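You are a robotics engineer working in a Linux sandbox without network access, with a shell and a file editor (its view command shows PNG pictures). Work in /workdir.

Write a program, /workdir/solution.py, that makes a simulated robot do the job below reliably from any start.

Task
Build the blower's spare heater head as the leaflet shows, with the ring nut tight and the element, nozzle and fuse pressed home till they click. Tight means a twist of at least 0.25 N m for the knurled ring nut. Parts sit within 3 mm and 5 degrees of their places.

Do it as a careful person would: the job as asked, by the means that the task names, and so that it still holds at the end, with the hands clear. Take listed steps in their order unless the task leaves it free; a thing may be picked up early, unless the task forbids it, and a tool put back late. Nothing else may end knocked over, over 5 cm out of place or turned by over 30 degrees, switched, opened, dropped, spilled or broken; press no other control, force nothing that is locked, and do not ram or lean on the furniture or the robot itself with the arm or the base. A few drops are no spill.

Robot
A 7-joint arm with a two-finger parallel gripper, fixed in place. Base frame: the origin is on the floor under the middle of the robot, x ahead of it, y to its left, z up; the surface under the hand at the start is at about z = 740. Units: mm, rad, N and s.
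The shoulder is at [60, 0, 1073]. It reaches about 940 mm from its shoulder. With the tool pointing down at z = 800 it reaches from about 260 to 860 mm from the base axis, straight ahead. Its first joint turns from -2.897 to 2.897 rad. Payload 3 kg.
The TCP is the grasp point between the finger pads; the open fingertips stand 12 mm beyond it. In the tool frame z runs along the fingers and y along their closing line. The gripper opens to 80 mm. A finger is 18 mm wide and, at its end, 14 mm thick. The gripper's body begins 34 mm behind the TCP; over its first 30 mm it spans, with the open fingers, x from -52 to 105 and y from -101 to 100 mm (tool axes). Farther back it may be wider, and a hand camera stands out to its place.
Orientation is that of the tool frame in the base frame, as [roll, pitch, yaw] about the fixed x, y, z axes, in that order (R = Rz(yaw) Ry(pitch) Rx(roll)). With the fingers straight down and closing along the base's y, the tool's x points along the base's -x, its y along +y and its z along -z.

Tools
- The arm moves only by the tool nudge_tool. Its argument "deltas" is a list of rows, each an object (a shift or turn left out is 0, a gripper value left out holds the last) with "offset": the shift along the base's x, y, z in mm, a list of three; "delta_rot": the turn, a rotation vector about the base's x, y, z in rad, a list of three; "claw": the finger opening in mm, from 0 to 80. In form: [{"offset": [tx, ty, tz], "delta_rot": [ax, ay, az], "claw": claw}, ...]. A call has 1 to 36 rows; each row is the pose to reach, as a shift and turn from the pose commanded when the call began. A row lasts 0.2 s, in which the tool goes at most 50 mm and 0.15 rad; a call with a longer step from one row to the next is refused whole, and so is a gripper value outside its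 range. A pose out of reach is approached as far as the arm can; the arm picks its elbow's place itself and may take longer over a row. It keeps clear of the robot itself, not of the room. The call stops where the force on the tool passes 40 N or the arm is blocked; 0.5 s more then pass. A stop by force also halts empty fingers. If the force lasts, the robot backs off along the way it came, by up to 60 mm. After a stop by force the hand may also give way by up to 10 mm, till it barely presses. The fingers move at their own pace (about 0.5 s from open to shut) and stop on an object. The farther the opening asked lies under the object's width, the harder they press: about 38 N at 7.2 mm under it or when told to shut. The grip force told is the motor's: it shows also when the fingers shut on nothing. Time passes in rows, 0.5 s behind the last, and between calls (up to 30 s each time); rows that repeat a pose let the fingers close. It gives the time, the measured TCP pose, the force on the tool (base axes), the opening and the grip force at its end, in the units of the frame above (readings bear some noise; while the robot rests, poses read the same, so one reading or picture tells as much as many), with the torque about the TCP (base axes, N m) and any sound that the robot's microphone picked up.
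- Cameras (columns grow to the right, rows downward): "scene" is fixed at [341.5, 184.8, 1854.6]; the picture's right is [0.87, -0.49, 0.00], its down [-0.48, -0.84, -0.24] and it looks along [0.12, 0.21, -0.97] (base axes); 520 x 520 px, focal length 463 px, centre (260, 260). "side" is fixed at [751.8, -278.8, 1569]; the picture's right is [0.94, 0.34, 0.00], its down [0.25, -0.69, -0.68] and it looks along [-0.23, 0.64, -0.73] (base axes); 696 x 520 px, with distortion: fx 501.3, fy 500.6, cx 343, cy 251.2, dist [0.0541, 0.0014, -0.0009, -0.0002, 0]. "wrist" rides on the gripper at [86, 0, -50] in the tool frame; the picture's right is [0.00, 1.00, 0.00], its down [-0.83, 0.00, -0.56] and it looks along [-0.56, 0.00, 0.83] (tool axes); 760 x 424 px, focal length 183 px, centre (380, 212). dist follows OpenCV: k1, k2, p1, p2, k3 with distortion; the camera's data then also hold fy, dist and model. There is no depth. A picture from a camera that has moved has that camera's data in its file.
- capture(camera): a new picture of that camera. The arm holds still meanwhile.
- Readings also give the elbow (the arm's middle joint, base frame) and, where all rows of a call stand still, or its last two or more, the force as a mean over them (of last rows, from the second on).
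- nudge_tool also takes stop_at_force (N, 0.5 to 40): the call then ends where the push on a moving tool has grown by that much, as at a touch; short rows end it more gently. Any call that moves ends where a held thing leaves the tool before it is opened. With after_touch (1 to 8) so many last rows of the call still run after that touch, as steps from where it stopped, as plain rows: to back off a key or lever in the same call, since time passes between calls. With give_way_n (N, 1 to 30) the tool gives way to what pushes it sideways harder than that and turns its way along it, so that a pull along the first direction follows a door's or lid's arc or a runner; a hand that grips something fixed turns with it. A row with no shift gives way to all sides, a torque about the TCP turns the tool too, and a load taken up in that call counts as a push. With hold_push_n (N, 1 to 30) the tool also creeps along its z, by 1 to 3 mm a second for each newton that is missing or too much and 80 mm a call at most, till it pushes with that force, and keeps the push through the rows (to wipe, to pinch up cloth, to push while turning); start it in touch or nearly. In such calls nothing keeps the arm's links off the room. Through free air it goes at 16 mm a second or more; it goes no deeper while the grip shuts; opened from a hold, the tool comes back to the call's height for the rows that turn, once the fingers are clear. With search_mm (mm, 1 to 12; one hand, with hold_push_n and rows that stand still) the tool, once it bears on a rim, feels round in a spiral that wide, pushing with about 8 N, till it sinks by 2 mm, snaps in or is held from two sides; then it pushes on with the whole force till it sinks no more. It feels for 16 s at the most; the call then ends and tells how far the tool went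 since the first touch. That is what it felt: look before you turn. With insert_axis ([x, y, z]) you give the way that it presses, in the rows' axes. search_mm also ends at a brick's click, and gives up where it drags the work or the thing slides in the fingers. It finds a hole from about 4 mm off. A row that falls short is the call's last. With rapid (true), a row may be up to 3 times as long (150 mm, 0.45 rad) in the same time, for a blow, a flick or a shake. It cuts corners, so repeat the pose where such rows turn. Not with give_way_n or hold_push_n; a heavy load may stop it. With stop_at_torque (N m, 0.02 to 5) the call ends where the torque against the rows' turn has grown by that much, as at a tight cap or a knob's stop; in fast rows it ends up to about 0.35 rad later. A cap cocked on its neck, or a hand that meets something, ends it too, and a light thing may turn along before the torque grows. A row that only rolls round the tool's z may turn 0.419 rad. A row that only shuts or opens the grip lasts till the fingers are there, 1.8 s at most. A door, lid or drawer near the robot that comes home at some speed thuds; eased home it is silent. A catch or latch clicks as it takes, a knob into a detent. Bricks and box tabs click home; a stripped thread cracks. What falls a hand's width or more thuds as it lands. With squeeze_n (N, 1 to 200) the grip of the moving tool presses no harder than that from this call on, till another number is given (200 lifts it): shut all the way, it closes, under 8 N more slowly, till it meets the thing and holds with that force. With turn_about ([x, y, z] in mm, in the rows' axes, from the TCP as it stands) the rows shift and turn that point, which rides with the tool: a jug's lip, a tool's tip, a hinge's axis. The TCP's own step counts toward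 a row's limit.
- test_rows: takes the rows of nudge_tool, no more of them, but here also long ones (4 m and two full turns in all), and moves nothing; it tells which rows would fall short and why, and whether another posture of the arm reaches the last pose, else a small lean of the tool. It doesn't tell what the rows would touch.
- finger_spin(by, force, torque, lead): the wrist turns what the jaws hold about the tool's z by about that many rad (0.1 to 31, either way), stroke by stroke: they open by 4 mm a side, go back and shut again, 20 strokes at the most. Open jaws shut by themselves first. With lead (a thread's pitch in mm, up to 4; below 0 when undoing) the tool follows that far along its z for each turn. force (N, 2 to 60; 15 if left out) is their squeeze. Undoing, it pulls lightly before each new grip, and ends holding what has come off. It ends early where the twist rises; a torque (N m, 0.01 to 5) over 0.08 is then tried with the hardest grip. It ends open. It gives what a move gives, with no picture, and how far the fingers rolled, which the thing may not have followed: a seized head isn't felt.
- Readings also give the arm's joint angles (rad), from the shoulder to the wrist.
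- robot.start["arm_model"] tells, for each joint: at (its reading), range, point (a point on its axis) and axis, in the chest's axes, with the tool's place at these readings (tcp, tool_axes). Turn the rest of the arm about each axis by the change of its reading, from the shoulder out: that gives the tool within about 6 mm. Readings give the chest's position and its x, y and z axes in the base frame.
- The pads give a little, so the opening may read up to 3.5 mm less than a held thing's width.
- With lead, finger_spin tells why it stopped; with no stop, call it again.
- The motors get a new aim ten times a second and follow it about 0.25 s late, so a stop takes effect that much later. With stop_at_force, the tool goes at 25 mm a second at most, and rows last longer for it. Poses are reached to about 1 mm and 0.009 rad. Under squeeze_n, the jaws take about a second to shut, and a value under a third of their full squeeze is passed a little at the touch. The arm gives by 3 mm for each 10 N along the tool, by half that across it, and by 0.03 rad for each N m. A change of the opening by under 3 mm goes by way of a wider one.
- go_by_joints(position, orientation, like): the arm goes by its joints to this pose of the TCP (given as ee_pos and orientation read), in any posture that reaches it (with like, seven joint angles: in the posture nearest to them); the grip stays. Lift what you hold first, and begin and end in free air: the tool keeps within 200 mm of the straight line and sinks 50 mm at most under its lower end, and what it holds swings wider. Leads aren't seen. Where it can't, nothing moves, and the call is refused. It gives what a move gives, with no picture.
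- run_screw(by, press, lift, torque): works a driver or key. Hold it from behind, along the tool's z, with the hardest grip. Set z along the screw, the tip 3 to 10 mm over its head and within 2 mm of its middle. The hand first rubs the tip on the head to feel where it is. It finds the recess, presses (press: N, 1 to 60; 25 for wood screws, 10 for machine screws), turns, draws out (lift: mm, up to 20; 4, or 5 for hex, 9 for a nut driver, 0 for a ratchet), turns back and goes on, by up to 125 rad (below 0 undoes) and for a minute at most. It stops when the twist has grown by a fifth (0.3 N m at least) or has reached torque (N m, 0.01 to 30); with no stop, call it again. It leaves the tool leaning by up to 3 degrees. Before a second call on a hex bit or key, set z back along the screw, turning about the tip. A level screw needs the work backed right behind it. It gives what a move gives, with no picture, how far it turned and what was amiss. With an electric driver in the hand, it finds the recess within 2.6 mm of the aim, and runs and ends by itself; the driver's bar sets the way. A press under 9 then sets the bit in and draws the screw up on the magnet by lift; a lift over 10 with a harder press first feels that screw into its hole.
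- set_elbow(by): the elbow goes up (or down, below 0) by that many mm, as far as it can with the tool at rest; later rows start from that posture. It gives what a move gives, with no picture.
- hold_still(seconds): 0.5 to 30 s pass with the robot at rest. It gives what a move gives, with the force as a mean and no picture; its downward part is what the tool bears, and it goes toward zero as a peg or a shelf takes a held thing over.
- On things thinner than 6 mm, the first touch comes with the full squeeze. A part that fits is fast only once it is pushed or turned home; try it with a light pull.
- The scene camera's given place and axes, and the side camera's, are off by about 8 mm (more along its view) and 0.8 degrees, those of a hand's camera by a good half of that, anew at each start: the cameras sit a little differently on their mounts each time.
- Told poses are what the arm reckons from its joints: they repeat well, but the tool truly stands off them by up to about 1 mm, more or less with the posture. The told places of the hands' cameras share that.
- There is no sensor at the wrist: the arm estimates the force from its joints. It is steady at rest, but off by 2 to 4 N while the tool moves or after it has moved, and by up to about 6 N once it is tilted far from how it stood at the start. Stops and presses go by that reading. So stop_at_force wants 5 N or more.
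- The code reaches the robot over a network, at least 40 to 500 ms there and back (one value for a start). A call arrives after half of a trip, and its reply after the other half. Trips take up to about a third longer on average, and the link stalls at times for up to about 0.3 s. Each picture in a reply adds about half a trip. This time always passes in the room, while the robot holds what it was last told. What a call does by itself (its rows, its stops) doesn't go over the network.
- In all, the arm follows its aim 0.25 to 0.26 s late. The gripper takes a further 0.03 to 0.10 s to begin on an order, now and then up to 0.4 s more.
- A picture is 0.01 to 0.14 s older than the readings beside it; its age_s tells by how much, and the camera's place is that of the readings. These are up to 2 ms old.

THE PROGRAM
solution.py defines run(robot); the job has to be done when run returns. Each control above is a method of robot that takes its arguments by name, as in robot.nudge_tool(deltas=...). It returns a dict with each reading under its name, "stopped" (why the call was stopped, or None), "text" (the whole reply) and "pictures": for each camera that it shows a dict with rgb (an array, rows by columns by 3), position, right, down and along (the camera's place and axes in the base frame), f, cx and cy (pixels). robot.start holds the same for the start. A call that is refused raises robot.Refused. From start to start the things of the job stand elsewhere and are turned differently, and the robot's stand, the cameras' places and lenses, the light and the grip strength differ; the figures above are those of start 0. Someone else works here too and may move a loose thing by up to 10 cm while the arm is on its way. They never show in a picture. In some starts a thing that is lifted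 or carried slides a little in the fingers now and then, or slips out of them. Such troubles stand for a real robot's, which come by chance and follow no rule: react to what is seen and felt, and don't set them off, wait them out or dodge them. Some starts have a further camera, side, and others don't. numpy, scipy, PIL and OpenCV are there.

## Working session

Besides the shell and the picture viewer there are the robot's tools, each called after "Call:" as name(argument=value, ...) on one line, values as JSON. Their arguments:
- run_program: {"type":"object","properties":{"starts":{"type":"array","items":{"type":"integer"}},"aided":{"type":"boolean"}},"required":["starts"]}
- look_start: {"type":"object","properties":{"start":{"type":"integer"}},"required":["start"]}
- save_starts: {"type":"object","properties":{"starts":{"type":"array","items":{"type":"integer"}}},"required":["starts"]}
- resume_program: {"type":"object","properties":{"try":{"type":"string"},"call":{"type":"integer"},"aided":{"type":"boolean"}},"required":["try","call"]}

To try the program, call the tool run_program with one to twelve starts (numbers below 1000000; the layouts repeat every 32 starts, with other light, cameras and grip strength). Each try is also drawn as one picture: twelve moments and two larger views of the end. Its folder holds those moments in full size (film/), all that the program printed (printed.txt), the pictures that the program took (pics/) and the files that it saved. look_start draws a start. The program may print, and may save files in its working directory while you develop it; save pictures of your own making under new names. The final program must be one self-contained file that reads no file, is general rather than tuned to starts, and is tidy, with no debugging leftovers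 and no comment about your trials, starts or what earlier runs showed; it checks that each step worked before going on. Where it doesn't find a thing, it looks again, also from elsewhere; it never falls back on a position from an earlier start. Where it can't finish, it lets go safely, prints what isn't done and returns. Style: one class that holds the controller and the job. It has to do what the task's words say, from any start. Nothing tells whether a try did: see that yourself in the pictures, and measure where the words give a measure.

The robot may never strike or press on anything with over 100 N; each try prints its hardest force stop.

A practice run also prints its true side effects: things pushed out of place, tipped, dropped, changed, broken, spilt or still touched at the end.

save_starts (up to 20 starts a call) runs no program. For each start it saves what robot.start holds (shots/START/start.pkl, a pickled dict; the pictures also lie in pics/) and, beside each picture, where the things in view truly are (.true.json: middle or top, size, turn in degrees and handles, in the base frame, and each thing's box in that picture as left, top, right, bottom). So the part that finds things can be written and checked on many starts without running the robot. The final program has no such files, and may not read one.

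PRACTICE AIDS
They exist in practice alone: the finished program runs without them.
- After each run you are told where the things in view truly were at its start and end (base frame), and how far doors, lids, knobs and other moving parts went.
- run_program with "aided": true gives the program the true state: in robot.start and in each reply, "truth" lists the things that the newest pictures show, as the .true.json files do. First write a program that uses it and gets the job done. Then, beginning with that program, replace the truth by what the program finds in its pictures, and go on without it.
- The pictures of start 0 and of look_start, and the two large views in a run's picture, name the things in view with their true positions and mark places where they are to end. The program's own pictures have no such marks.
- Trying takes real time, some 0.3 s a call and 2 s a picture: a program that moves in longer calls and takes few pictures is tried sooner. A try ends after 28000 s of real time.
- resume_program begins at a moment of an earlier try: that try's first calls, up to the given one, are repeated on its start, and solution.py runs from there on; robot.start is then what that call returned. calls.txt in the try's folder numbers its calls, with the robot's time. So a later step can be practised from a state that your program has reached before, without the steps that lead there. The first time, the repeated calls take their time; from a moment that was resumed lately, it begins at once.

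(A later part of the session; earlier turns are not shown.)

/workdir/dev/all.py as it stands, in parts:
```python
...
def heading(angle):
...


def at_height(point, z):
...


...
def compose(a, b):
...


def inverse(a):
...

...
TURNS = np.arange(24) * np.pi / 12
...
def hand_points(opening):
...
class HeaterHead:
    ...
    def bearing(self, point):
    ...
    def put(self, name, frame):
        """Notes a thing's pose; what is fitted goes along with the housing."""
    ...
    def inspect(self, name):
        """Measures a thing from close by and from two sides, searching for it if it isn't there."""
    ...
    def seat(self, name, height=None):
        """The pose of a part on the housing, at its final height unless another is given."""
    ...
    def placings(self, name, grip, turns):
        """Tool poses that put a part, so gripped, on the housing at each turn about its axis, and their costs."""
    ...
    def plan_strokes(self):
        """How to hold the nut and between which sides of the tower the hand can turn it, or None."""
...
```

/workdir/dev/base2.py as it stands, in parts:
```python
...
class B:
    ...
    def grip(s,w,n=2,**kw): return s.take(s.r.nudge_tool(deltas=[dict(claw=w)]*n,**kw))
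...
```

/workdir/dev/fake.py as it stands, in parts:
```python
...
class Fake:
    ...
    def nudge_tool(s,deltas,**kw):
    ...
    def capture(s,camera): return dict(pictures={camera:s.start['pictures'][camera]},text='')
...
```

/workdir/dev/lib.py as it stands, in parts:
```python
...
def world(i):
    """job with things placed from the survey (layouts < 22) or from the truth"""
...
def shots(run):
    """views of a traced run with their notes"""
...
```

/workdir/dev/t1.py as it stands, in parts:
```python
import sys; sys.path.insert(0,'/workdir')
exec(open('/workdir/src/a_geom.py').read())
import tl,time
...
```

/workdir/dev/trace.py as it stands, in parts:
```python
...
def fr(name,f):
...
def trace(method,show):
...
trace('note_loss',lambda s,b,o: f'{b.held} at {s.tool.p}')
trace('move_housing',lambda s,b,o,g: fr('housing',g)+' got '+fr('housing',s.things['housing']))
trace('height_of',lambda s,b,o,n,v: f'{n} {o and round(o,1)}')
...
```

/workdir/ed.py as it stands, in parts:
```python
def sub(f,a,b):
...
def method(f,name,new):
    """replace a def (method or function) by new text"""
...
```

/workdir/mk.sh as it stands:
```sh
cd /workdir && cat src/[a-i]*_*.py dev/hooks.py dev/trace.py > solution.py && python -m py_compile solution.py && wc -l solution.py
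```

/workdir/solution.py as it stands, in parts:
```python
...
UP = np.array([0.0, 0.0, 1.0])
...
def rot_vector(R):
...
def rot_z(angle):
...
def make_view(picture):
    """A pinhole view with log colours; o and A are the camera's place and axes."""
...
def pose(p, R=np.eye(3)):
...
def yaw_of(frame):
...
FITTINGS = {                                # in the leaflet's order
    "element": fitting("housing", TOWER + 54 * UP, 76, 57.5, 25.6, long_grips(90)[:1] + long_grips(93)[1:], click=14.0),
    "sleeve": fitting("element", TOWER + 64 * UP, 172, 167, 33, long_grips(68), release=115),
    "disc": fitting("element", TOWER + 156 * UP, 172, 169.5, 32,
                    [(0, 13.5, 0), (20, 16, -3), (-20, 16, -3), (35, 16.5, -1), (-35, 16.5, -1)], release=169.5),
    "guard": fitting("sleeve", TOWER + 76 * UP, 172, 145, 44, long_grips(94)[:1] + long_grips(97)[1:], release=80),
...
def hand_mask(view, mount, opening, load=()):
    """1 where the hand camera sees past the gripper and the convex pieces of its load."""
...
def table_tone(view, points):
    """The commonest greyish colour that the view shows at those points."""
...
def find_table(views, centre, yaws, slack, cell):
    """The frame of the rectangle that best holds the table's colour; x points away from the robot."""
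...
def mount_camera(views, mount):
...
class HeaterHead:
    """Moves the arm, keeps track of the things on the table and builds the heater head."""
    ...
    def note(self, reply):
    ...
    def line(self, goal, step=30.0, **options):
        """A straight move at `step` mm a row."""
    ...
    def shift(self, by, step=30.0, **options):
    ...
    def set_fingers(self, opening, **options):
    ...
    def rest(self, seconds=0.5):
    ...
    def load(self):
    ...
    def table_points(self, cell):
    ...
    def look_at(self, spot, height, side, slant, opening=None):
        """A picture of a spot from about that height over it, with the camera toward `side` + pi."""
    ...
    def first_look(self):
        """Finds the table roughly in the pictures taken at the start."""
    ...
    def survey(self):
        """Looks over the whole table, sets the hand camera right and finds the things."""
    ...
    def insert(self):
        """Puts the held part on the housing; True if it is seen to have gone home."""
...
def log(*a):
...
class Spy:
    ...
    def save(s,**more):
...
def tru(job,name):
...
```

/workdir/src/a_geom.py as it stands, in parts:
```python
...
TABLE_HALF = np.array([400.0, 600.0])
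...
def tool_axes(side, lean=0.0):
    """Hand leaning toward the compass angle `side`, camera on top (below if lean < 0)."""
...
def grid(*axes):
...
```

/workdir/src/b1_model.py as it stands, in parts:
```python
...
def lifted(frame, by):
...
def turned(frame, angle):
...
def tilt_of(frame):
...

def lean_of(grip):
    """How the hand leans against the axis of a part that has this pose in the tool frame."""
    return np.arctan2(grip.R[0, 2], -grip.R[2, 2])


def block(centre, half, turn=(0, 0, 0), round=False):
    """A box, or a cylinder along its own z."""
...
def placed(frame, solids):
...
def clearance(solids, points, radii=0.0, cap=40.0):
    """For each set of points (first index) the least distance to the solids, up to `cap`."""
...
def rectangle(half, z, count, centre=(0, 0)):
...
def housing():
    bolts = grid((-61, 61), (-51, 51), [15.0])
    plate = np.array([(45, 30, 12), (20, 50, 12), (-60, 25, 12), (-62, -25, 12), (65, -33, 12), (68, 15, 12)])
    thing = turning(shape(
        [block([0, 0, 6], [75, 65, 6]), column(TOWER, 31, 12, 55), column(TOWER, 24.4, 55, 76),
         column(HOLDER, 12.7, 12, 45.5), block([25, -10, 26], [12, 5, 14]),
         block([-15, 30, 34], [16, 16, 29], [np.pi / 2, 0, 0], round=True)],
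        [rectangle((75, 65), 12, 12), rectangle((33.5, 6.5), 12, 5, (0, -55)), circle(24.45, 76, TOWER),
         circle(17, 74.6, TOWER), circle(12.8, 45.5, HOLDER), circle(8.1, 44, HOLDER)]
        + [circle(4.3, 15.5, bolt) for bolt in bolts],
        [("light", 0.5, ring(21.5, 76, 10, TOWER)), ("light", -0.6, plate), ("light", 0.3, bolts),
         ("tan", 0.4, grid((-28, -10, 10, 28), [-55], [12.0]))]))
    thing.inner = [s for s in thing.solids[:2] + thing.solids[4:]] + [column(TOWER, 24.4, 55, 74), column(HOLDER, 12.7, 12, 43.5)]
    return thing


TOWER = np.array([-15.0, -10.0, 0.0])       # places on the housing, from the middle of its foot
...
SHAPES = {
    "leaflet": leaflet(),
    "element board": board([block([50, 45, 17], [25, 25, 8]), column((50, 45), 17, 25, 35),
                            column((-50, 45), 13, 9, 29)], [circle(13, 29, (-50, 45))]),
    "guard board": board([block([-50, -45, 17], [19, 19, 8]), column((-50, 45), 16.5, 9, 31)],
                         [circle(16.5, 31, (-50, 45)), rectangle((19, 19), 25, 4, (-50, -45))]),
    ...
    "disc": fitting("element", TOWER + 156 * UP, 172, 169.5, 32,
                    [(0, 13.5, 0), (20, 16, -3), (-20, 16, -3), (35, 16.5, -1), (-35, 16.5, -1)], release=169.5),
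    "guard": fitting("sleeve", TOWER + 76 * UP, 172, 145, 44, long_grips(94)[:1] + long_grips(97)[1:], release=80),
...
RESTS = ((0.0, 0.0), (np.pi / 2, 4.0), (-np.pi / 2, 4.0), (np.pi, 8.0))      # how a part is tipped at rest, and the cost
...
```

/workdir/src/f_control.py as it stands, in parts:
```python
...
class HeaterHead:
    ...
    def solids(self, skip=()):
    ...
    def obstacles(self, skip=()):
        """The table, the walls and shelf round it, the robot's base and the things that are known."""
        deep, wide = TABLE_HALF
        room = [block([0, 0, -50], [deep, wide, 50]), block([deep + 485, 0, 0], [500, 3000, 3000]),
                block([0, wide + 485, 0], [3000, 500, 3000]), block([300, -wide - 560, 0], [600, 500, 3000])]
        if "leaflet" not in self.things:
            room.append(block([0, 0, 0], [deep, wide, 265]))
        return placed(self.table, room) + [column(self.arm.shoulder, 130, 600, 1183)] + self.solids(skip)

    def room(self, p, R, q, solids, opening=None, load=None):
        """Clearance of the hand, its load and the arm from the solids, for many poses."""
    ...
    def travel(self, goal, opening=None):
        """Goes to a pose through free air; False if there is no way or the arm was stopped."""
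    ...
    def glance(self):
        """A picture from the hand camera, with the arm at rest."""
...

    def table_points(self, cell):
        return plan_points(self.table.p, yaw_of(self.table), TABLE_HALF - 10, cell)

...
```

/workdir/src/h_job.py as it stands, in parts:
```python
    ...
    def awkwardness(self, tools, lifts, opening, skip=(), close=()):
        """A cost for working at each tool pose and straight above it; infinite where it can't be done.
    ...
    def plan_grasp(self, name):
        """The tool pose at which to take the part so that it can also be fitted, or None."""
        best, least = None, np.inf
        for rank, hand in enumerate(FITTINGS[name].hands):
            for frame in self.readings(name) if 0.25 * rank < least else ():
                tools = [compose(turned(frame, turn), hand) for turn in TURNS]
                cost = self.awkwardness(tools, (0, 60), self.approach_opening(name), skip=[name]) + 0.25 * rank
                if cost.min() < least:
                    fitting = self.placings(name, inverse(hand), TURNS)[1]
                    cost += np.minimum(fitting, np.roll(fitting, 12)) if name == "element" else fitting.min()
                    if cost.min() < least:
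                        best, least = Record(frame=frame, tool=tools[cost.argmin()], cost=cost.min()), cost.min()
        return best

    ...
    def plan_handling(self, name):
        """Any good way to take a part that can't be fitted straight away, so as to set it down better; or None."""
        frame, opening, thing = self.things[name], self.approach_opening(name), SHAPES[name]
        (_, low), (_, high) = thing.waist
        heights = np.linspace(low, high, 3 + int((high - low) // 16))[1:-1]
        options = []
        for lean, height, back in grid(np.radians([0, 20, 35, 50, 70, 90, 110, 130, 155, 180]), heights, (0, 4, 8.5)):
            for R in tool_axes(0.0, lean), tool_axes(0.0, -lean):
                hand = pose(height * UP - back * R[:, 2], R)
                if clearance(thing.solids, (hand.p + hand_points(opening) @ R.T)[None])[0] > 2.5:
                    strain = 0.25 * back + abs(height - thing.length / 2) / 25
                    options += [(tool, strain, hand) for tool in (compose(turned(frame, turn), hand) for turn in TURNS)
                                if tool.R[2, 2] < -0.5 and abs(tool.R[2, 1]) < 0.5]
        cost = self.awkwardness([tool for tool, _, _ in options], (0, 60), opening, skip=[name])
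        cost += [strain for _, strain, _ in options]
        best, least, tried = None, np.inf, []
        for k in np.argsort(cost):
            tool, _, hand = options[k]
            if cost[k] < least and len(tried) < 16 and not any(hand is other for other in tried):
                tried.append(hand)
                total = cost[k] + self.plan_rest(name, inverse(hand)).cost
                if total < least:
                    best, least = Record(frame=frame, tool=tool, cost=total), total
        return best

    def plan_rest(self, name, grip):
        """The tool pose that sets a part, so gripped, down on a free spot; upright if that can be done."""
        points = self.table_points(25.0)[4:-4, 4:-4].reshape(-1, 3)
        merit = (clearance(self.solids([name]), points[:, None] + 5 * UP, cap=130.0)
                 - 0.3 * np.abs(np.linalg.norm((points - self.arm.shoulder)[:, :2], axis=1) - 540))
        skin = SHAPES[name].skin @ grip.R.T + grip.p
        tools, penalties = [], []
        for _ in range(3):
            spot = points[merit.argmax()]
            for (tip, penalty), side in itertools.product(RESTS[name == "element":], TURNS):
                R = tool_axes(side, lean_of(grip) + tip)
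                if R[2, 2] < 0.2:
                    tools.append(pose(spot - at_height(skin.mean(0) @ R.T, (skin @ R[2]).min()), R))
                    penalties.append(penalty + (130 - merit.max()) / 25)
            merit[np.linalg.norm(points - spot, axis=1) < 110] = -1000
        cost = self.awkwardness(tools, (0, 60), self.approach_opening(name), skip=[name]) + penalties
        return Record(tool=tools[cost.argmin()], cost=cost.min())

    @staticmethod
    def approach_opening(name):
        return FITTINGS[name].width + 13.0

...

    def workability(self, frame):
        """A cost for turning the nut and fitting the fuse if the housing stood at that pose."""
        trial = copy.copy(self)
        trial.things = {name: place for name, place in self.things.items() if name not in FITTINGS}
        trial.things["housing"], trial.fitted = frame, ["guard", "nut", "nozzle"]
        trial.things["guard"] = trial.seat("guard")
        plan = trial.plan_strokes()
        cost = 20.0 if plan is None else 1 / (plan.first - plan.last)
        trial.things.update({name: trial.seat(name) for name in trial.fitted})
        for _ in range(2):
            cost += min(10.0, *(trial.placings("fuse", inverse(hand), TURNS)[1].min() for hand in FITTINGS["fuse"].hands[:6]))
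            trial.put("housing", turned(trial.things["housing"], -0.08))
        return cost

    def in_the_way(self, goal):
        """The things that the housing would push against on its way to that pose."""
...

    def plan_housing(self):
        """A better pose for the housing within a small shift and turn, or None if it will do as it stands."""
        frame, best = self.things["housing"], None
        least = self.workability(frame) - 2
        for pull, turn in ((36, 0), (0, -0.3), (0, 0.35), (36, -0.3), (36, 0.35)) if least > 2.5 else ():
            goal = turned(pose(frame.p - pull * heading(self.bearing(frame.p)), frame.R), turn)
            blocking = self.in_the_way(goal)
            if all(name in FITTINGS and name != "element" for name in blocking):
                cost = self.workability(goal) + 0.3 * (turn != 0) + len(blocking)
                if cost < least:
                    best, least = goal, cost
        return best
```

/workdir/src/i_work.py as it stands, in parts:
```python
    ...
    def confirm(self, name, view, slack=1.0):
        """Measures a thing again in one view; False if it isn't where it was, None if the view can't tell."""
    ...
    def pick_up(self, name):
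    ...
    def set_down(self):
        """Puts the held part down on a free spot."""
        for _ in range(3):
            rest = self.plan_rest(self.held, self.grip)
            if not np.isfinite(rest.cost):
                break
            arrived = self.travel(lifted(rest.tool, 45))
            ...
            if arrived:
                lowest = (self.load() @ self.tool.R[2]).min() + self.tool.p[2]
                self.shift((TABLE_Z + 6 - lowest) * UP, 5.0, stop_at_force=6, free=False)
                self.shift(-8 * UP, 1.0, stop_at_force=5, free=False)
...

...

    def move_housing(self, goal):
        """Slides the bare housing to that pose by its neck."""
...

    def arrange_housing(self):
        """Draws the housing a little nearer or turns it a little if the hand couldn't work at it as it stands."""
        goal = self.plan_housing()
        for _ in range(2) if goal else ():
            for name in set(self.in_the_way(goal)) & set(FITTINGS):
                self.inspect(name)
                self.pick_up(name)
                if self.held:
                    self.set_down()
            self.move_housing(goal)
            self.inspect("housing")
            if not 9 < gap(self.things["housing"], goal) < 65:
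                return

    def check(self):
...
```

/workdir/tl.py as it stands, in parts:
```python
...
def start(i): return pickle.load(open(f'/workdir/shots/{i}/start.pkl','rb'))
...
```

```bash
cd /workdir; cat > dev/resume.py <<'EOF'


def resumed(robot,run,n):
    """the job as it was at the last noted picture up to call n of that run"""
    d=pickle.load(open(f'/workdir/runs/{run}/shots.pkl','rb'))
    spy=Spy(robot); now=spy.start; spy.start=d['start']; job=HeaterHead(spy); spy.n=n
    s=[s for s in d['shots'] if 'notes' in s and s['n']<=n][-1]; N=s['notes'][-1]; spy.truth=dict(s['truth'])
    job.things={k:pose(*f) for k,f in N['things'].items()}; job.fitted=list(N['fitted']); job.held=N['held']; job.grip=N['grip'] and pose(*N['grip']); job.mount=pose(*N['mount'])
    if 'table' in N: job.table=pose(*N['table'])
    else:
        job.first_look(); V=[]
        for s in d['shots'][:8]:
            v=make_view(s['pic']); v.tool=pose(s['ee_pos'],Rotation.from_euler('xyz',s['orientation']).as_matrix()); v.free=hand_mask(v,job.mount,80.); mount_camera([v],job.mount); v.tone=table_tone(v,job.table_points(20.)); V.append(v)
        job.table=find_table(V,job.table.p,yaw_of(job.table)+np.radians(np.arange(-2,2.1,0.5)),30,4.0)
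    job.rest(); job.aim=job.tool; job.opening=0.0 if job.held else job.width
    job.snaps=sum(FITTINGS[f].click>0 for f in job.fitted)
    return spy,job
EOF
sh mk.sh; cat dev/resume.py >> solution.py; cat >> solution.py <<'EOF'
def run(robot):
    spy,job=resumed(robot,'026_start23',41)
    def st(t): job.rest(); log(t,job.tool.p,'lag',(job.tool.p-job.aim.p),'F',job.force,'T',job.torque,'w',job.width,'g',spy.last['gripper_force'])
    st('start')
    job.set_fingers(0.0,squeeze_n=200); st('shut')
    for k in range(7):
        job.shift(2*UP,2.0,free=False); st('up')
    o=spy.capture(camera='wrist'); log(tru(job,'housing'))
    job.line(pose(job.aim.p,rot_z(0.6)@job.aim.R),free=False); st('turn'); o=spy.capture(camera='wrist'); log(tru(job,'housing'))
    for k in range(7):
        job.shift(-2*UP,2.0,free=False); st('down')
        if job.force[2]>12: break
    o=spy.capture(camera='wrist'); log(tru(job,'housing'))
    spy.save()
EOF
```

```text
1915 solution.py
```

Call:
resume_program(try="026_start23", call=41, aided=true)

```text
start 23: the program ran to its end; ended at 109 s after 27 calls; force stops 0; side effects: hh base is still touched; picture: runs/028_start23/film.png
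truly, at the start (base frame, mm): heater housing middle [483.0, 357.0, 778.0], turned 123.0 degrees; mica sleeve middle [557.0, 461.0, 785.0], turned -101.0 degrees; diffuser disc middle [258.0, 746.0, 746.0], turned 141.0 degrees; ribbed guard middle [669.0, 454.0, 800.0], turned -92.0 degrees; heating element middle [407.0, 588.0, 810.0], turned -45.0 degrees; knurled ring nut middle [680.0, 300.0, 750.0], turned -141.0 degrees; copper nozzle middle [917.0, 81.0, 775.0], turned -154.0 degrees; thermal fuse middle [801.0, 93.0, 769.0], turned -80.0 degrees; element board middle [339.0, 591.0, 757.0], turned -45.0 degrees
truly, at the end (base frame, mm): heater housing middle [484.0, 359.0, 778.0], turned 126.0 degrees; mica sleeve middle [557.0, 461.0, 785.0], turned -101.0 degrees; diffuser disc middle [258.0, 746.0, 746.0], turned 141.0 degrees; ribbed guard middle [669.0, 454.0, 800.0], turned -92.0 degrees; heating element middle [407.0, 588.0, 810.0], turned -45.0 degrees; knurled ring nut middle [680.0, 300.0, 750.0], turned -141.0 degrees; copper nozzle middle [917.0, 81.0, 775.0], turned -154.0 degrees; thermal fuse middle [801.0, 93.0, 769.0], turned -80.0 degrees; element board middle [339.0, 591.0, 757.0], turned -45.0 degrees; heater leaflet middle [626.0, 733.0, 873.0], turned -46.0 degrees; guard board middle [834.0, 86.0, 755.0], turned -42.0 degrees
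```

```bash
cd /workdir; ./lg 028_start23 . | cut -c1-200
```

```text
start [499.9 350.8 809.3] lag [0. 0. -0.1] F [0. -0.1 -0.1] T [0.03 -0.01 0.14] w 64.0 g 0.0
shut [500.1 350.5 809.4] lag [0.2 -0.3 0.] F [-0.1 0.3 -0.4] T [-0.34 -0.16 -0.13] w 48.5 g 20.3
up [500.1 350.5 809.5] lag [0.2 -0.3 -1.9] F [0. -0.2 -6.2] T [0.26 0.17 0.16] w 48.5 g 19.6
up [500.1 350.5 809.6] lag [0.2 -0.3 -3.8] F [-0.2 -0.3 -12.5] T [0.23 0.06 0.1] w 48.5 g 20.1
up [500.1 350.4 809.6] lag [0.2 -0.4 -5.8] F [0.3 0. -18.6] T [0.05 -0.02 0.07] w 48.5 g 20.0
up [499.8 350.3 809.9] lag [-0.1 -0.5 -7.5] F [-1.4 0.6 -22.2] T [0.07 -0.15 -0.01] w 48.5 g 20.1
up [500.8 351.1 814.3] lag [0.9 0.3 -5.1] F [1.7 0.8 -18.6] T [0.01 0. -0.08] w 48.5 g 19.5
up [501. 350.4 818.6] lag [1.1 -0.4 -2.8] F [1.1 -2.8 -12.5] T [0.24 -0.13 -0.09] w 48.5 g 19.9
up [500.9 350.3 819.9] lag [1. -0.5 -3.5] F [2.4 -1.6 -14.] T [0.14 -0.06 -0.15] w 48.5 g 19.9
Thousing [485 358 778] y122 t0 [740 816]
turn [500.5 351. 824.2] lag [0.6 0.2 0.8] F [4.1 -1.4 4.2] T [0.51 0.38 0.06] w 48.5 g 19.6
Thousing [484 359 778] y126 t0 [740 816]
down [500.5 351. 824.1] lag [0.6 0.2 2.7] F [3.5 -3.2 8.6] T [0.37 0.35 -0.04] w 48.5 g 19.4
down [500.5 351. 824.] lag [0.6 0.2 4.6] F [1.6 -4.3 13.2] T [0.27 0.18 -0.11] w 48.5 g 19.8
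Thousing [484 359 778] y126 t0 [740 816]
```

```bash
cd /workdir; cat > dev/t29.py <<'EOF'
exec(open('/workdir/dev/lib.py').read())
job=world(int(sys.argv[1])); name='fuse'; F=FITTINGS[name]
job.things={'leaflet':compose(job.table,pose([300,380,0]))}; b=job.bearing(job.table.p)-0.15
print(job.arm.shoulder)
rel=np.arange(-90,91,15)
print('    ',' '.join(f'{a:5d}' for a in rel))
for r in (400,450,500,550,600,640,680,720,760):
    row=[]
    for a in rel:
        job.fitted=[]; job.things={'leaflet':job.things['leaflet'],'housing':pose(at_height(job.arm.shoulder,740)+r*heading(b),rot_z(b+np.radians(a)))}
        job.fitted=['guard','nut','nozzle']; job.things.update({n:job.seat(n) for n in job.fitted})
        C=[job.placings(name,inverse(F.hands[k]),TURNS)[1] for k in (0,4,8)]
        row.append(f'{min(9.9,np.min(C[:2])):.1f}/{np.isfinite(C).sum():d}'.rjust(5))
    job.fitted=['guard']; del job.things['nozzle']; p=job.plan_strokes()
    print(r,' '.join(row),p and f'{p.first-p.last:.2f}')
EOF
export OMP_NUM_THREADS=1; python dev/t29.py 19
```

```text
[  59.9    0.  1073.1]
       -90   -75   -60   -45   -30   -15     0    15    30    45    60    75    90
400 0.1/24 0.1/24 0.1/24 0.1/24 0.0/24 0.0/24 0.0/24 0.0/24 0.0/24 0.0/24 0.0/24 0.0/24 0.0/24 1.48
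450 0.1/24 0.1/24 0.1/24 0.1/24 0.0/24 0.0/24 0.0/24 0.0/24 0.0/24 0.0/24 0.0/24 0.0/24 0.0/24 1.48
500 0.1/24 0.1/24 0.1/24 0.1/24 0.0/24 0.0/22 0.0/21 0.0/21 0.0/22 0.0/23 0.0/24 0.0/24 0.0/24 1.48
550 0.1/23 0.1/22 0.1/20 0.1/19 0.0/19 0.0/19 0.0/18 0.0/19 0.0/18 0.0/19 0.0/20 0.0/21 0.0/22 1.48
600 0.1/21 0.1/20 0.1/17 0.1/15 0.0/12 0.0/11 0.0/10 0.0/10 0.0/11 0.0/13 0.0/15 0.0/19 0.0/21 1.48
640 0.1/19 0.1/17 0.2/12 0.2/10 0.2/8 0.0/7 0.0/8 0.0/7 0.0/8 0.0/10 0.0/12 0.0/15 0.0/19 1.48
680 0.2/17 0.2/13 0.2/10 0.2/8 0.2/6 0.2/3 9.9/0 0.0/3 0.0/6 0.1/8 0.0/10 0.0/12 0.0/14 1.34
720 0.2/14 0.2/12 0.2/9 0.2/6 0.2/3 9.9/0 9.9/0 9.9/0 0.1/3 0.1/6 0.1/8 0.1/10 0.1/13 1.13
760 0.2/12 0.3/10 0.3/7 0.3/4 9.9/1 9.9/0 9.9/0 9.9/0 9.9/0 0.1/3 0.1/7 0.1/9 0.1/11 0.99
```

```bash
cd /workdir; cat > /tmp/e2.py <<'EOF'
from ed import *
sub('src/f_control.py','block([deep + 485, 0, 0], [500, 3000, 3000])','block([deep + 494, 0, 0], [500, 3000, 3000])')
sub('src/f_control.py','block([0, wide + 485, 0], [3000, 500, 3000])','block([0, wide + 494, 0], [3000, 500, 3000])')
sub('src/b1_model.py','''[(0, 13.5, 0), (20, 16, -3), (-20, 16, -3), (35, 16.5, -1), (-35, 16.5, -1)], release=169.5),''',
'''[(0, 13.5, 0), (20, 16, -3), (-20, 16, -3), (35, 16.5, -1), (-35, 16.5, -1), (42, 16.5, 1),
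                     (50, 16.5, 3)], release=169.5),''')
sub('src/a_geom.py','''def lean_of(grip):''','''def roll_of(frame):
    """The turn about its own axis that brings a tilted part's x axis uppermost."""
    return np.arctan2(frame.R[2, 1], frame.R[2, 0]) if tilt_of(frame) > 0.09 else 0.0


def lean_of(grip):''')
sub('src/h_job.py','''                tools = [compose(turned(frame, turn), hand) for turn in TURNS]
                cost = self.awkwardness(tools, (0, 60), self.approach_opening(name), skip=[name]) + 0.25 * rank
                if cost.min() < least:
                    fitting = self.placings(name, inverse(hand), TURNS)[1]
''','''                turns = TURNS + roll_of(frame)
                tools = [compose(turned(frame, turn), hand) for turn in turns]
                cost = self.awkwardness(tools, (0, 60), self.approach_opening(name), skip=[name]) + 0.25 * rank
                if cost.min() < least:
                    fitting = self.placings(name, inverse(hand), turns)[1]
''')
sub('src/h_job.py','''                    options += [(tool, strain, hand) for tool in (compose(turned(frame, turn), hand) for turn in TURNS)
                                if tool.R[2, 2] < -0.5 and abs(tool.R[2, 1]) < 0.5]
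''','''                    tools = [compose(turned(frame, turn), hand) for turn in TURNS + roll_of(frame)]
                    options += [(tool, strain, hand) for tool in tools if tool.R[2, 2] < -0.5 and abs(tool.R[2, 1]) < 0.5]
''')
method('src/h_job.py','plan_rest','''    def plan_rest(self, name, grip):
        """The tool pose that sets a part, so gripped, down on a free spot; upright if that can be done."""
        points = self.table_points(25.0)[6:-6, 6:-6].reshape(-1, 3)
        merit = (clearance(self.solids([name]), points[:, None] + 5 * UP, cap=130.0)
                 - 0.3 * np.abs(np.linalg.norm((points - self.arm.shoulder)[:, :2], axis=1) - 540))
        skin, hand = SHAPES[name].skin @ grip.R.T + grip.p, hand_points(self.approach_opening(name))
        tools, penalties = [], []
        for _ in range(3):
            spot = points[merit.argmax()]
            for (tip, penalty), side in itertools.product(RESTS[name == "element":], TURNS):
                R = tool_axes(side, lean_of(grip) + tip)
                fall = max((skin @ R[2]).min() - (hand @ R[2]).min() + 1, 0)
                if R[2, 2] < 0.2 and fall < 12:
                    tools.append(pose(spot - at_height(skin.mean(0) @ R.T, (skin @ R[2]).min() - fall), R))
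                    penalties.append(penalty + 1.5 * fall + (130 - merit.max()) / 25)
            merit[np.linalg.norm(points - spot, axis=1) < 110] = -1000
        if not tools:
            return Record(cost=np.inf)
        cost = self.awkwardness(tools, (0, 60), self.approach_opening(name), skip=[name]) + penalties
        return Record(tool=tools[cost.argmin()], cost=cost.min())
''')
sub('src/i_work.py','''                lowest = (self.load() @ self.tool.R[2]).min() + self.tool.p[2]
''','''                lowest = (np.vstack([self.load(), hand_points(self.width)]) @ self.tool.R[2]).min() + self.tool.p[2]
''')
method('src/h_job.py','workability','''    def workability(self, frame):
        """A cost for turning the nut and fitting the fuse if the housing stood at about that pose."""
        trial = copy.copy(self)
        trial.things = {name: place for name, place in self.things.items() if name not in FITTINGS}
        trial.things["housing"], trial.fitted = frame, ["guard", "nut", "nozzle"]
        trial.things["guard"] = trial.seat("guard")
        plan = trial.plan_strokes()
        cost = 20.0 if plan is None else 1 / (plan.first - plan.last)
        trial.things.update({name: trial.seat(name) for name in trial.fitted})
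        for turn in (0.1, -0.25):
            trial.put("housing", turned(pose(frame.p + 25 * heading(self.bearing(frame.p)), frame.R), turn))
            cost += min(10.0, *(trial.placings("fuse", inverse(hand), TURNS)[1].min() for hand in FITTINGS["fuse"].hands[:6]))
        return cost
''')
method('src/h_job.py','in_the_way','''    def in_the_way(self, name, by):
        """The things that another would push against if it slid that far along the table."""
        frame = self.things[name]
        swept = frame.p + SHAPES[name].skin @ frame.R.T + np.linspace(0, 1, 8)[:, None, None] * by
        rooms = {other: clearance(placed(place, SHAPES[other].solids), swept) for other, place in self.things.items()}
        return [other for other, room in rooms.items() if other != name and room[1:].min() < min(10, room[0] - 0.5)]
''')
method('src/h_job.py','plan_housing','''    def plan_housing(self):
        """Where to slide the housing so that the hand can work all round it, or None if it will do as it stands."""
        frame, best = self.things["housing"], None
        least = self.workability(frame) - 1
        for way, aside in grid((50, 100, 150), (0, -0.5, 0.5, -1, 1)):
            by = -way * heading(self.bearing(frame.p) + aside)
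            blocking = self.in_the_way("housing", by)
            if least > 2 and all(name in FITTINGS and name != "element" for name in blocking) and (
                    self.on_table(frame.p + by, 130)):
                cost = self.workability(pose(frame.p + by, frame.R)) + len(blocking)
                if cost < least:
                    best, least = frame.p + by, cost
        return best
''')
sub('src/f_control.py','''    def table_points(self, cell):''','''    def on_table(self, point, margin):
        return (np.abs((point - self.table.p) @ self.table.R)[:2] < TABLE_HALF - margin).all()

    def table_points(self, cell):''')
sub('src/b1_model.py','''    thing.inner = [s for''','''    thing.skin = np.vstack([rectangle((76, 66), z, 8)[:, :3] for z in (4, 12)])
    thing.inner = [s for''')
method('src/i_work.py','move_housing','''    def slide_housing(self, goal):
        """Slides the bare housing along the table to that place by its neck."""
        frame = self.things["housing"]
        hands = [pose(TOWER + 70 * UP, tool_axes(side)) for side in TURNS]
        cost = sum(self.awkwardness([compose(pose(p, frame.R), hand) for hand in hands], (0, 60), 64.0, skip=["housing"])
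                   for p in np.linspace(frame.p, goal, 3))
        hand = hands[cost.argmin()]
        if not (np.isfinite(cost.min()) and self.travel(lifted(compose(frame, hand), 60), 64.0)
                and self.confirm("housing", self.glance(), 1.5)):
            return
        if self.line(compose(self.things["housing"], hand), 5.0, stop_at_force=7):
            self.set_fingers(0.0, squeeze_n=200)
            self.shift(at_height(goal - self.things["housing"].p, 0), 5.0, free=False)
            self.set_fingers(64.0)
            self.put("housing", compose(self.tool, inverse(hand)))
        self.shift(60 * UP, 10.0)
''')
method('src/i_work.py','arrange_housing','''    def arrange_housing(self):
        """Draws the housing nearer if the hand couldn't work at it where it stands."""
        for _ in range(3):
            goal = self.plan_housing()
            if goal is None:
                return
            for name in self.in_the_way("housing", goal - self.things["housing"].p):
                self.inspect(name)
                self.pick_up(name)
                if self.held:
                    self.set_down()
            self.slide_housing(goal)
            self.inspect("housing")
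''')
sub('dev/trace.py',"""trace('move_housing',lambda s,b,o,g: fr('housing',g)+""","""trace('slide_housing',lambda s,b,o,g: f'{g}'+""")
EOF
python /tmp/e2.py; cat > dev/t24.py <<'EOF'
exec(open('/workdir/dev/lib.py').read())
for i in map(int,sys.argv[1:]):
    job=world(i); t0=time.time(); f=job.things['housing']; w=job.workability(f); g=job.plan_housing()
    print(i,f'{w:.1f}',None if g is None else ((g-f.p).round(),job.in_the_way('housing',g-f.p),round(job.workability(pose(g,f.R)),1)),f'{time.time()-t0:.0f}s',end='; ',flush=True)
EOF
export OMP_NUM_THREADS=1; (python dev/t24.py 0 1 2 3 4 5 6 7 8 9 10 11 12 13 14 15 > /tmp/a.txt &  python dev/t24.py 16 17 18 19 20 21 22 23 24 25 26 27 28 29 30 31 > /tmp/b.txt; wait); cat /tmp/a.txt /tmp/b.txt
```

```text
0 0.7 None 7s; 1 0.7 None 5s; 16 0.8 None 7s; 17 0.8 None 5s; 18 0.8 None 5s; 19 0.7 None 5s; 20 0.7 None 5s; 21 0.7 None 5s; 22 0.7 None 6s; 23 0.7 None 5s; 24 0.9 None 5s; Traceback (most recent call last):
  File "/tmp/e2.py", line 7, in <module>
    sub('src/a_geom.py','''def lean_of(grip):''','''def roll_of(frame):
    ~~~^^^^^^^^^^^^^^^^^^^^^^^^^^^^^^^^^^^^^^^^^^^^^^^^^^^^^^^^^^^^^^^^
        """The turn about its own axis that brings a tilted part's x axis uppermost."""
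        ^^^^^^^^^^^^^^^^^^^^^^^^^^^^^^^^^^^^^^^^^^^^^^^^^^^^^^^^^^^^^^^^^^^^^^^^^^^^^^^
    ...<2 lines>...
    
    
    def lean_of(grip):''')
    ^^^^^^^^^^^^^^^^^^^^^^
  File "/workdir/ed.py", line 2, in sub
    f='/workdir/'+f; s=open(f).read(); assert s.count(a)==1,(f,a,s.count(a)); open(f,'w').write(s.replace(a,b))
                                              ^^^^^^^^^^^^^
AssertionError: ('/workdir/src/a_geom.py', 'def lean_of(grip):', 0)
Traceback (most recent call last):
  File "/workdir/dev/t24.py", line 4, in <module>
    print(i,f'{w:.1f}',None if g is None else ((g-f.p).round(),job.in_the_way('housing',g-f.p),round(job.workability(pose(g,f.R)),1)),f'{time.time()-t0:.0f}s',end='; ',flush=True)
                                                ~^~~~
TypeError: unsupported operand type(s) for -: 'types.SimpleNamespace' and 'float'
Traceback (most recent call last):
  File "/workdir/dev/t24.py", line 4, in <module>
    print(i,f'{w:.1f}',None if g is None else ((g-f.p).round(),job.in_the_way('housing',g-f.p),round(job.workability(pose(g,f.R)),1)),f'{time.time()-t0:.0f}s',end='; ',flush=True)
                                                ~^~~~
TypeError: unsupported operand type(s) for -: 'types.SimpleNamespace' and 'float'
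```

```bash
cd /workdir; python - <<'EOF'
s=open('/tmp/e2.py').read()
i=s.index("sub('src/a_geom.py'")
s="from ed import *\n"+s[i:].replace("src/a_geom.py","src/b1_model.py")
open('/tmp/e2b.py','w').write(s)
EOF
python /tmp/e2b.py || exit; export OMP_NUM_THREADS=1; (python dev/t24.py 0 1 2 3 4 5 6 7 8 9 10 11 12 13 14 15 > /tmp/a.txt &  python dev/t24.py 16 17 18 19 20 21 22 23 24 25 26 27 28 29 30 31 > /tmp/b.txt; wait); cat /tmp/a.txt /tmp/b.txt; python dev/t28.py 024_start23 107 disc | tail -4
```

```text
0 0.7 None 5s; 1 0.7 None 5s; 2 20.7 (array([-39., -31.,   0.]), [], np.float64(0.8)) 10s; 3 0.7 None 5s; 4 0.7 None 4s; 5 0.8 None 4s; 6 0.7 None 5s; 7 0.7 None 5s; 8 0.7 None 5s; 9 10.9 (array([-34., -37.,   0.]), [], np.float64(0.8)) 9s; 10 0.7 None 5s; 11 0.7 None 5s; 12 0.7 None 4s; 13 0.9 None 4s; 14 0.7 None 5s; 15 0.7 None 5s; 16 0.8 None 5s; 17 0.8 None 5s; 18 0.8 None 5s; 19 0.7 None 5s; 20 0.7 None 5s; 21 0.7 None 5s; 22 0.7 None 5s; 23 0.7 None 6s; 24 0.8 None 6s; 25 27.1 (array([-73., -68.,   0.]), [], np.float64(1.3)) 21s; 26 0.7 None 5s; 27 0.8 None 5s; 28 0.7 None 5s; 29 0.9 None 5s; 30 20.8 (array([-77., -64.,   0.]), [], np.float64(0.8)) 23s; 31 1.3 None 5s;   42 S-17 S-34 S-46 S-52 S-73 S-86 S-89 S-83 S-68 S-45 S-68 S-83 S-89 S-86 S-73 S-52 S-46 S-34 S-16  4  2  1  2  4
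    place 0.005464775535548527
  50 S-11 S-31 S-45 S-52 S-76 S-90 S-96 S-91 S-77 S-55 S-77 S-91 S-96 S-90 S-75 S-52 S-44 S-31 S-11 S2 S1  2 S1 S2
    place 0.0051758217055516975
```

```bash
cd /workdir; cat > dev/drops.py <<'EOF'


DROPS={}
_send=HeaterHead.send
def send(self,poses,opening=None,free=True,**options):
    if DROPS.get(self.held,0)>0 and len(poses)>7 and not options and free:
        DROPS[self.held]-=1
        dice=np.random.default_rng(int(abs(self.robot.start['ee_pos'][0])*10+self.robot.last['clock']*10))
        k=int(dice.integers(2,min(len(poses),34)-1)); part=poses[:k+2]
        rows=[{"offset":(g.p-self.aim.p).tolist(),"delta_rot":rot_vector(g.R@self.aim.R.T).tolist(),"claw":0.0 if i<k else min(80.,self.width+8)} for i,g in enumerate(part)]
        self.note(self.robot.nudge_tool(deltas=rows)); self.aim=part[-1]
        log(f"{self.robot.n:4d} DROP",self.held,self.tool.p,k,len(poses))
        self.set_fingers(0.0); return False
    return _send(self,poses,opening,free,**options)
HeaterHead.send=send
EOF
sh mk.sh; cat dev/drops.py >> solution.py; cat >> solution.py <<'EOF'
def run(robot):
    spy=Spy(robot); job=HeaterHead(spy); DROPS['element']=1
    try:
        job.first_look(); job.survey(); job.inspect('element'); job.pick_up('element')
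        if not job.held: job.inspect('element'); job.pick_up('element')
        job.insert(); job.inspect('element'); f=job.things['element']
        a=np.arctan2(f.R[1,2],f.R[0,2])
        for h,da,sl in ((75,0,1.0),(90,0.6,0.7),(90,-0.6,0.7),(90,1.57,0.3)):
            job.look_at(f.p+4*f.R[:,2],h,a+da,sl)
    except Trouble as e: print(e)
    spy.save()
EOF
```

```text
1928 solution.py
```

Call:
run_program(starts=[32,35,37,39,41,42], aided=true)

```text
start 32: the program ran to its end; ended at 213 s after 118 calls; force stops 0; side effects: none; picture: runs/029_start32/film.png
truly, at the start (base frame, mm): heater housing middle [379.0, 400.0, 778.0], turned 171.0 degrees; mica sleeve middle [521.0, 562.0, 785.0], turned -46.0 degrees; diffuser disc middle [225.0, 752.0, 746.0], turned 144.0 degrees; ribbed guard middle [828.0, 168.0, 809.0], turned 18.0 degrees; heating element middle [371.0, 623.0, 810.0], turned -45.0 degrees; knurled ring nut middle [575.0, 199.0, 750.0], turned -120.0 degrees; copper nozzle middle [535.0, 344.0, 766.0], turned -54.0 degrees; thermal fuse middle [815.0, 72.0, 769.0], turned -15.0 degrees
truly, at the end (base frame, mm): heater housing middle [380.0, 400.0, 778.0], turned 170.0 degrees; mica sleeve middle [521.0, 562.0, 785.0], turned -46.0 degrees; diffuser disc middle [225.0, 752.0, 746.0], turned 144.0 degrees; ribbed guard middle [828.0, 168.0, 809.0], turned 18.0 degrees; heating element middle [396.0, 407.0, 853.0], turned -9.0 degrees; knurled ring nut middle [575.0, 199.0, 750.0], turned -120.0 degrees; copper nozzle middle [535.0, 344.0, 766.0], turned -54.0 degrees; thermal fuse middle [815.0, 72.0, 769.0], turned -15.0 degrees; element board middle [304.0, 627.0, 757.0], turned -45.0 degrees

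start 35: the program ran to its end; ended at 312 s after 170 calls; force stops 0; side effects: hh element is still touched; picture: runs/029_start35/film.png
truly, at the start (base frame, mm): heater housing middle [425.0, 434.0, 778.0], turned -31.0 degrees; mica sleeve middle [138.0, 779.0, 785.0], turned 60.0 degrees; diffuser disc middle [286.0, 526.0, 746.0], turned -123.0 degrees; ribbed guard middle [709.0, 514.0, 800.0], turned 15.0 degrees; heating element middle [377.0, 715.0, 810.0], turned -58.0 degrees; knurled ring nut middle [605.0, 265.0, 756.0], turned 47.0 degrees; copper nozzle middle [732.0, 180.0, 775.0], turned 168.0 degrees; thermal fuse middle [659.0, 431.0, 760.0], turned -60.0 degrees
truly, at the end (base frame, mm): heater housing middle [425.0, 434.0, 778.0], turned -31.0 degrees; mica sleeve middle [138.0, 779.0, 785.0], turned 60.0 degrees; diffuser disc middle [286.0, 526.0, 746.0], turned -123.0 degrees; ribbed guard middle [709.0, 514.0, 800.0], turned 15.0 degrees; heating element middle [202.0, 766.0, 985.0], turned 88.0 degrees; knurled ring nut middle [605.0, 265.0, 756.0], turned 47.0 degrees; copper nozzle middle [732.0, 180.0, 775.0], turned 168.0 degrees; thermal fuse middle [659.0, 431.0, 760.0], turned -60.0 degrees; element board middle [312.0, 734.0, 757.0], turned -58.0 degrees; heater leaflet middle [493.0, 928.0, 873.0], turned -48.0 degrees
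the element can't be found

start 37: the program ran to its end; ended at 212 s after 120 calls; force stops 0; side effects: none; picture: runs/029_start37/film.png
truly, at the start (base frame, mm): heater housing middle [307.0, 437.0, 778.0], turned 21.0 degrees; mica sleeve middle [124.0, 747.0, 794.0], turned 20.0 degrees; diffuser disc middle [443.0, 574.0, 746.0], turned -73.0 degrees; ribbed guard middle [551.0, 353.0, 800.0], turned 30.0 degrees; heating element middle [276.0, 752.0, 810.0], turned -13.0 degrees; knurled ring nut middle [824.0, 237.0, 755.0], turned 33.0 degrees; copper nozzle middle [750.0, 316.0, 772.0], turned 160.0 degrees; thermal fuse middle [418.0, 301.0, 760.0], turned 147.0 degrees; guard board middle [672.0, 244.0, 755.0], turned -41.0 degrees
truly, at the end (base frame, mm): heater housing middle [307.0, 437.0, 778.0], turned 21.0 degrees; mica sleeve middle [124.0, 747.0, 794.0], turned 20.0 degrees; diffuser disc middle [443.0, 574.0, 746.0], turned -73.0 degrees; ribbed guard middle [551.0, 353.0, 800.0], turned 30.0 degrees; heating element middle [296.0, 422.0, 853.0], turned 21.0 degrees; knurled ring nut middle [824.0, 237.0, 755.0], turned 33.0 degrees; copper nozzle middle [750.0, 316.0, 772.0], turned 160.0 degrees; thermal fuse middle [418.0, 301.0, 760.0], turned 147.0 degrees; element board middle [217.0, 720.0, 757.0], turned -13.0 degrees

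start 39: the program ran to its end; ended at 150 s after 69 calls; force stops 0; side effects: none; picture: runs/029_start39/film.png
truly, at the start (base frame, mm): heater housing middle [639.0, -158.0, 778.0], turned -6.0 degrees; mica sleeve middle [456.0, 208.0, 757.0], turned 117.0 degrees; diffuser disc middle [565.0, 252.0, 755.0], turned -16.0 degrees; ribbed guard middle [687.0, -454.0, 809.0], turned 140.0 degrees; heating element middle [676.0, 205.0, 810.0], turned -61.0 degrees; knurled ring nut middle [484.0, -357.0, 750.0], turned -113.0 degrees; copper nozzle middle [581.0, -600.0, 775.0], turned 146.0 degrees; thermal fuse middle [764.0, -202.0, 760.0], turned -168.0 degrees
truly, at the end (base frame, mm): heater housing middle [639.0, -158.0, 778.0], turned -6.0 degrees; mica sleeve middle [456.0, 208.0, 757.0], turned 117.0 degrees; diffuser disc middle [565.0, 252.0, 755.0], turned -16.0 degrees; ribbed guard middle [687.0, -454.0, 809.0], turned 140.0 degrees; heating element middle [623.0, -167.0, 854.0], turned -8.0 degrees; knurled ring nut middle [484.0, -357.0, 750.0], turned -113.0 degrees; copper nozzle middle [581.0, -600.0, 775.0], turned 146.0 degrees; thermal fuse middle [764.0, -202.0, 760.0], turned -168.0 degrees; guard board middle [603.0, -529.0, 755.0], turned -88.0 degrees; element board middle [612.0, 226.0, 757.0], turned -61.0 degrees; heater leaflet middle [915.0, 32.0, 873.0], turned -85.0 degrees

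start 41: the program ran to its end; ended at 229 s after 120 calls; force stops 0; side effects: none; picture: runs/029_start41/film.png
truly, at the start (base frame, mm): heater housing middle [542.0, 527.0, 778.0], turned 85.0 degrees; mica sleeve middle [393.0, 713.0, 785.0], turned 146.0 degrees; diffuser disc middle [346.0, 465.0, 746.0], turned -43.0 degrees; ribbed guard middle [531.0, 319.0, 800.0], turned 127.0 degrees; heating element middle [282.0, 647.0, 810.0], turned -42.0 degrees; knurled ring nut middle [830.0, 167.0, 759.0], turned 112.0 degrees; copper nozzle middle [702.0, 365.0, 766.0], turned 175.0 degrees; thermal fuse middle [453.0, 337.0, 760.0], turned -117.0 degrees; guard board middle [742.0, 174.0, 755.0], turned -45.0 degrees
truly, at the end (base frame, mm): heater housing middle [542.0, 527.0, 778.0], turned 85.0 degrees; mica sleeve middle [393.0, 713.0, 785.0], turned 146.0 degrees; diffuser disc middle [346.0, 465.0, 746.0], turned -43.0 degrees; ribbed guard middle [531.0, 319.0, 800.0], turned 127.0 degrees; heating element middle [551.0, 511.0, 853.0], turned -95.0 degrees; knurled ring nut middle [830.0, 167.0, 759.0], turned 112.0 degrees; copper nozzle middle [702.0, 365.0, 766.0], turned 175.0 degrees; thermal fuse middle [453.0, 337.0, 760.0], turned -117.0 degrees; heater leaflet middle [556.0, 827.0, 873.0], turned -45.0 degrees; element board middle [215.0, 647.0, 757.0], turned -42.0 degrees

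start 42: the program ran to its end; ended at 196 s after 114 calls; force stops 0; side effects: none; picture: runs/029_start42/film.png
truly, at the start (base frame, mm): heater housing middle [568.0, -18.0, 778.0], turned -99.0 degrees; mica sleeve middle [648.0, 431.0, 785.0], turned -140.0 degrees; diffuser disc middle [691.0, -100.0, 746.0], turned -127.0 degrees; ribbed guard middle [500.0, -192.0, 800.0], turned -78.0 degrees; heating element middle [646.0, 171.0, 810.0], turned -117.0 degrees; knurled ring nut middle [354.0, -367.0, 750.0], turned 174.0 degrees; copper nozzle middle [648.0, -178.0, 766.0], turned 24.0 degrees; thermal fuse middle [639.0, -554.0, 760.0], turned 177.0 degrees; element board middle [629.0, 236.0, 757.0], turned -117.0 degrees
truly, at the end (base frame, mm): heater housing middle [568.0, -18.0, 778.0], turned -99.0 degrees; mica sleeve middle [648.0, 431.0, 785.0], turned -140.0 degrees; diffuser disc middle [691.0, -100.0, 746.0], turned -127.0 degrees; ribbed guard middle [500.0, -192.0, 800.0], turned -78.0 degrees; heating element middle [560.0, -1.0, 853.0], turned -100.0 degrees; knurled ring nut middle [354.0, -367.0, 750.0], turned 174.0 degrees; copper nozzle middle [648.0, -178.0, 766.0], turned 24.0 degrees; thermal fuse middle [639.0, -554.0, 760.0], turned 177.0 degrees; element board middle [629.0, 236.0, 757.0], turned -117.0 degrees; heater leaflet middle [919.0, 157.0, 873.0], turned -94.0 degrees
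```

```bash
cd /workdir; for s in 32 35 37 39 41 42; do echo == $s; ./lg 029_start$s 'DROP|search|inspect|False|FAILED|Error' | cut -c1-170; done
```

```text
== 32
 38 83.9 inspect element [370.7 624.2 810.6] y-44.9 t0.0 sup 0.60 Telement [371 623 810] y-45 t0 [751 869]
 45 DROP element [370.4 623.2 889.4] 6 11
 49 98.5 take element False c0.1 w38.9 q[0.96 0.66 0.17 1.6 -0.13 0.89 -0.65]
 59 116.1 search element [370.1 623. 811.5] y-44.9 t0.0 Telement [371 623 810] y-45 t0 [751 869]
 66 128.2 inspect element [370.2 622.9 811.3] y-44.9 t0.0 sup 0.61 Telement [371 623 810] y-45 t0 [751 869]
 105 181.9 inspect element [396.2 407.6 854.4] y170.5 t0.0 sup 0.66 Telement [396 407 853] y-9 t0 [794 912]
== 35
 36 87.0 inspect element [376.5 715. 810.7] y-58.4 t0.0 sup 0.58 Telement [377 715 810] y-58 t0 [751 869]
 43 DROP element [375.4 715.6 865.5] 2 11
 47 102.5 take element False c0.1 w39.2 q[1.13 1.02 0.05 1.01 -0.05 1.11 -0.16]
 57 120.1 search element [375.6 715.4 811.6] y-58.4 t0.0 Telement [376 715 810] y-59 t0 [751 869]
 64 133.4 inspect element [375.6 715. 811.1] y-58.4 t0.0 sup 0.58 Telement [376 715 810] y-59 t0 [751 869]
 101 189.9 press False z 906.2 foot [1.01 1.16 51.81] c0
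 102 193.4 insert element False c0
== 37
 37 82.8 inspect element [275.6 752.5 810.8] y-13.2 t0.0 sup 0.61 Telement [276 752 810] y-13 t0 [751 869]
 44 DROP element [275.5 751.7 895.4] 7 11
 48 98.2 take element False c0.1 w38.9 q[1.37 0.99 -0.14 0.99 0.12 1.17 -0.89]
 60 117.2 search element [275.9 752.6 811.3] y-13.2 t0.0 Telement [276 752 810] y-13 t0 [751 869]
 67 129.4 inspect element [275.9 752.5 811.] y-13.2 t0.0 sup 0.62 Telement [276 752 810] y-13 t0 [751 869]
 108 186.3 inspect element [296.3 422.9 854.] y21.2 t0.0 sup 0.62 Telement [296 422 853] y21 t0 [794 912]
== 39
 35 86.7 inspect element [674.6 204.8 811.] y-60.9 t0.0 sup 0.45 Telement [676 205 810] y-61 t0 [751 869]
 42 DROP element [674.7 203.3 871.8] 3 11
 49 108.2 feed False
 51 110.8 insert element False c0
 57 120.6 inspect element [623.8 -168.3 855.8] y-5.9 t0.0 sup 0.42 Telement [623 -167 854] y-8 t0 [795 913]
== 41
 36 87.5 inspect element [282.9 647.7 811.4] y-41.9 t0.0 sup 0.53 Telement [282 647 810] y-42 t0 [751 869]
 44 DROP element [281.8 646.3 890.3] 6 11
 48 105.1 take element False c0.0 w39.1 q[1.19 0.61 0.06 1.67 -0.05 0.86 -1.14]
 58 124.2 search element [282.3 647.4 811.2] y-41.9 t0.0 Telement [282 647 810] y-42 t0 [751 869]
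 65 137.2 inspect element [282.8 647.6 811.3] y-41.9 t0.0 sup 0.54 Telement [282 647 810] y-42 t0 [751 869]
 106 198.0 inspect element [549.2 511.6 853.1] y84.8 t0.0 sup 0.48 Telement [551 511 853] y-95 t0 [794 912]
== 42
 36 78.1 inspect element [646. 171.1 811.6] y-117.3 t0.0 sup 0.70 Telement [646 171 810] y-117 t0 [751 869]
 43 DROP element [646.5 170.8 884.6] 5 11
 47 91.8 take element False c0.1 w39.0 q[0.18 0.43 0.1 1.99 -0.07 0.72 -0.51]
 57 109.1 search element [646.4 170.7 811.7] y-117.3 t0.0 Telement [646 171 810] y-117 t0 [751 869]
 64 121.3 inspect element [646. 170.6 811.6] y-117.3 t0.0 sup 0.68 Telement [646 171 810] y-117 t0 [751 869]
 102 173.6 inspect element [560.4 -1.5 854.5] y-99.1 t0.0 sup 0.62 Telement [560 -1 853] y-100 t0 [794 912]
```

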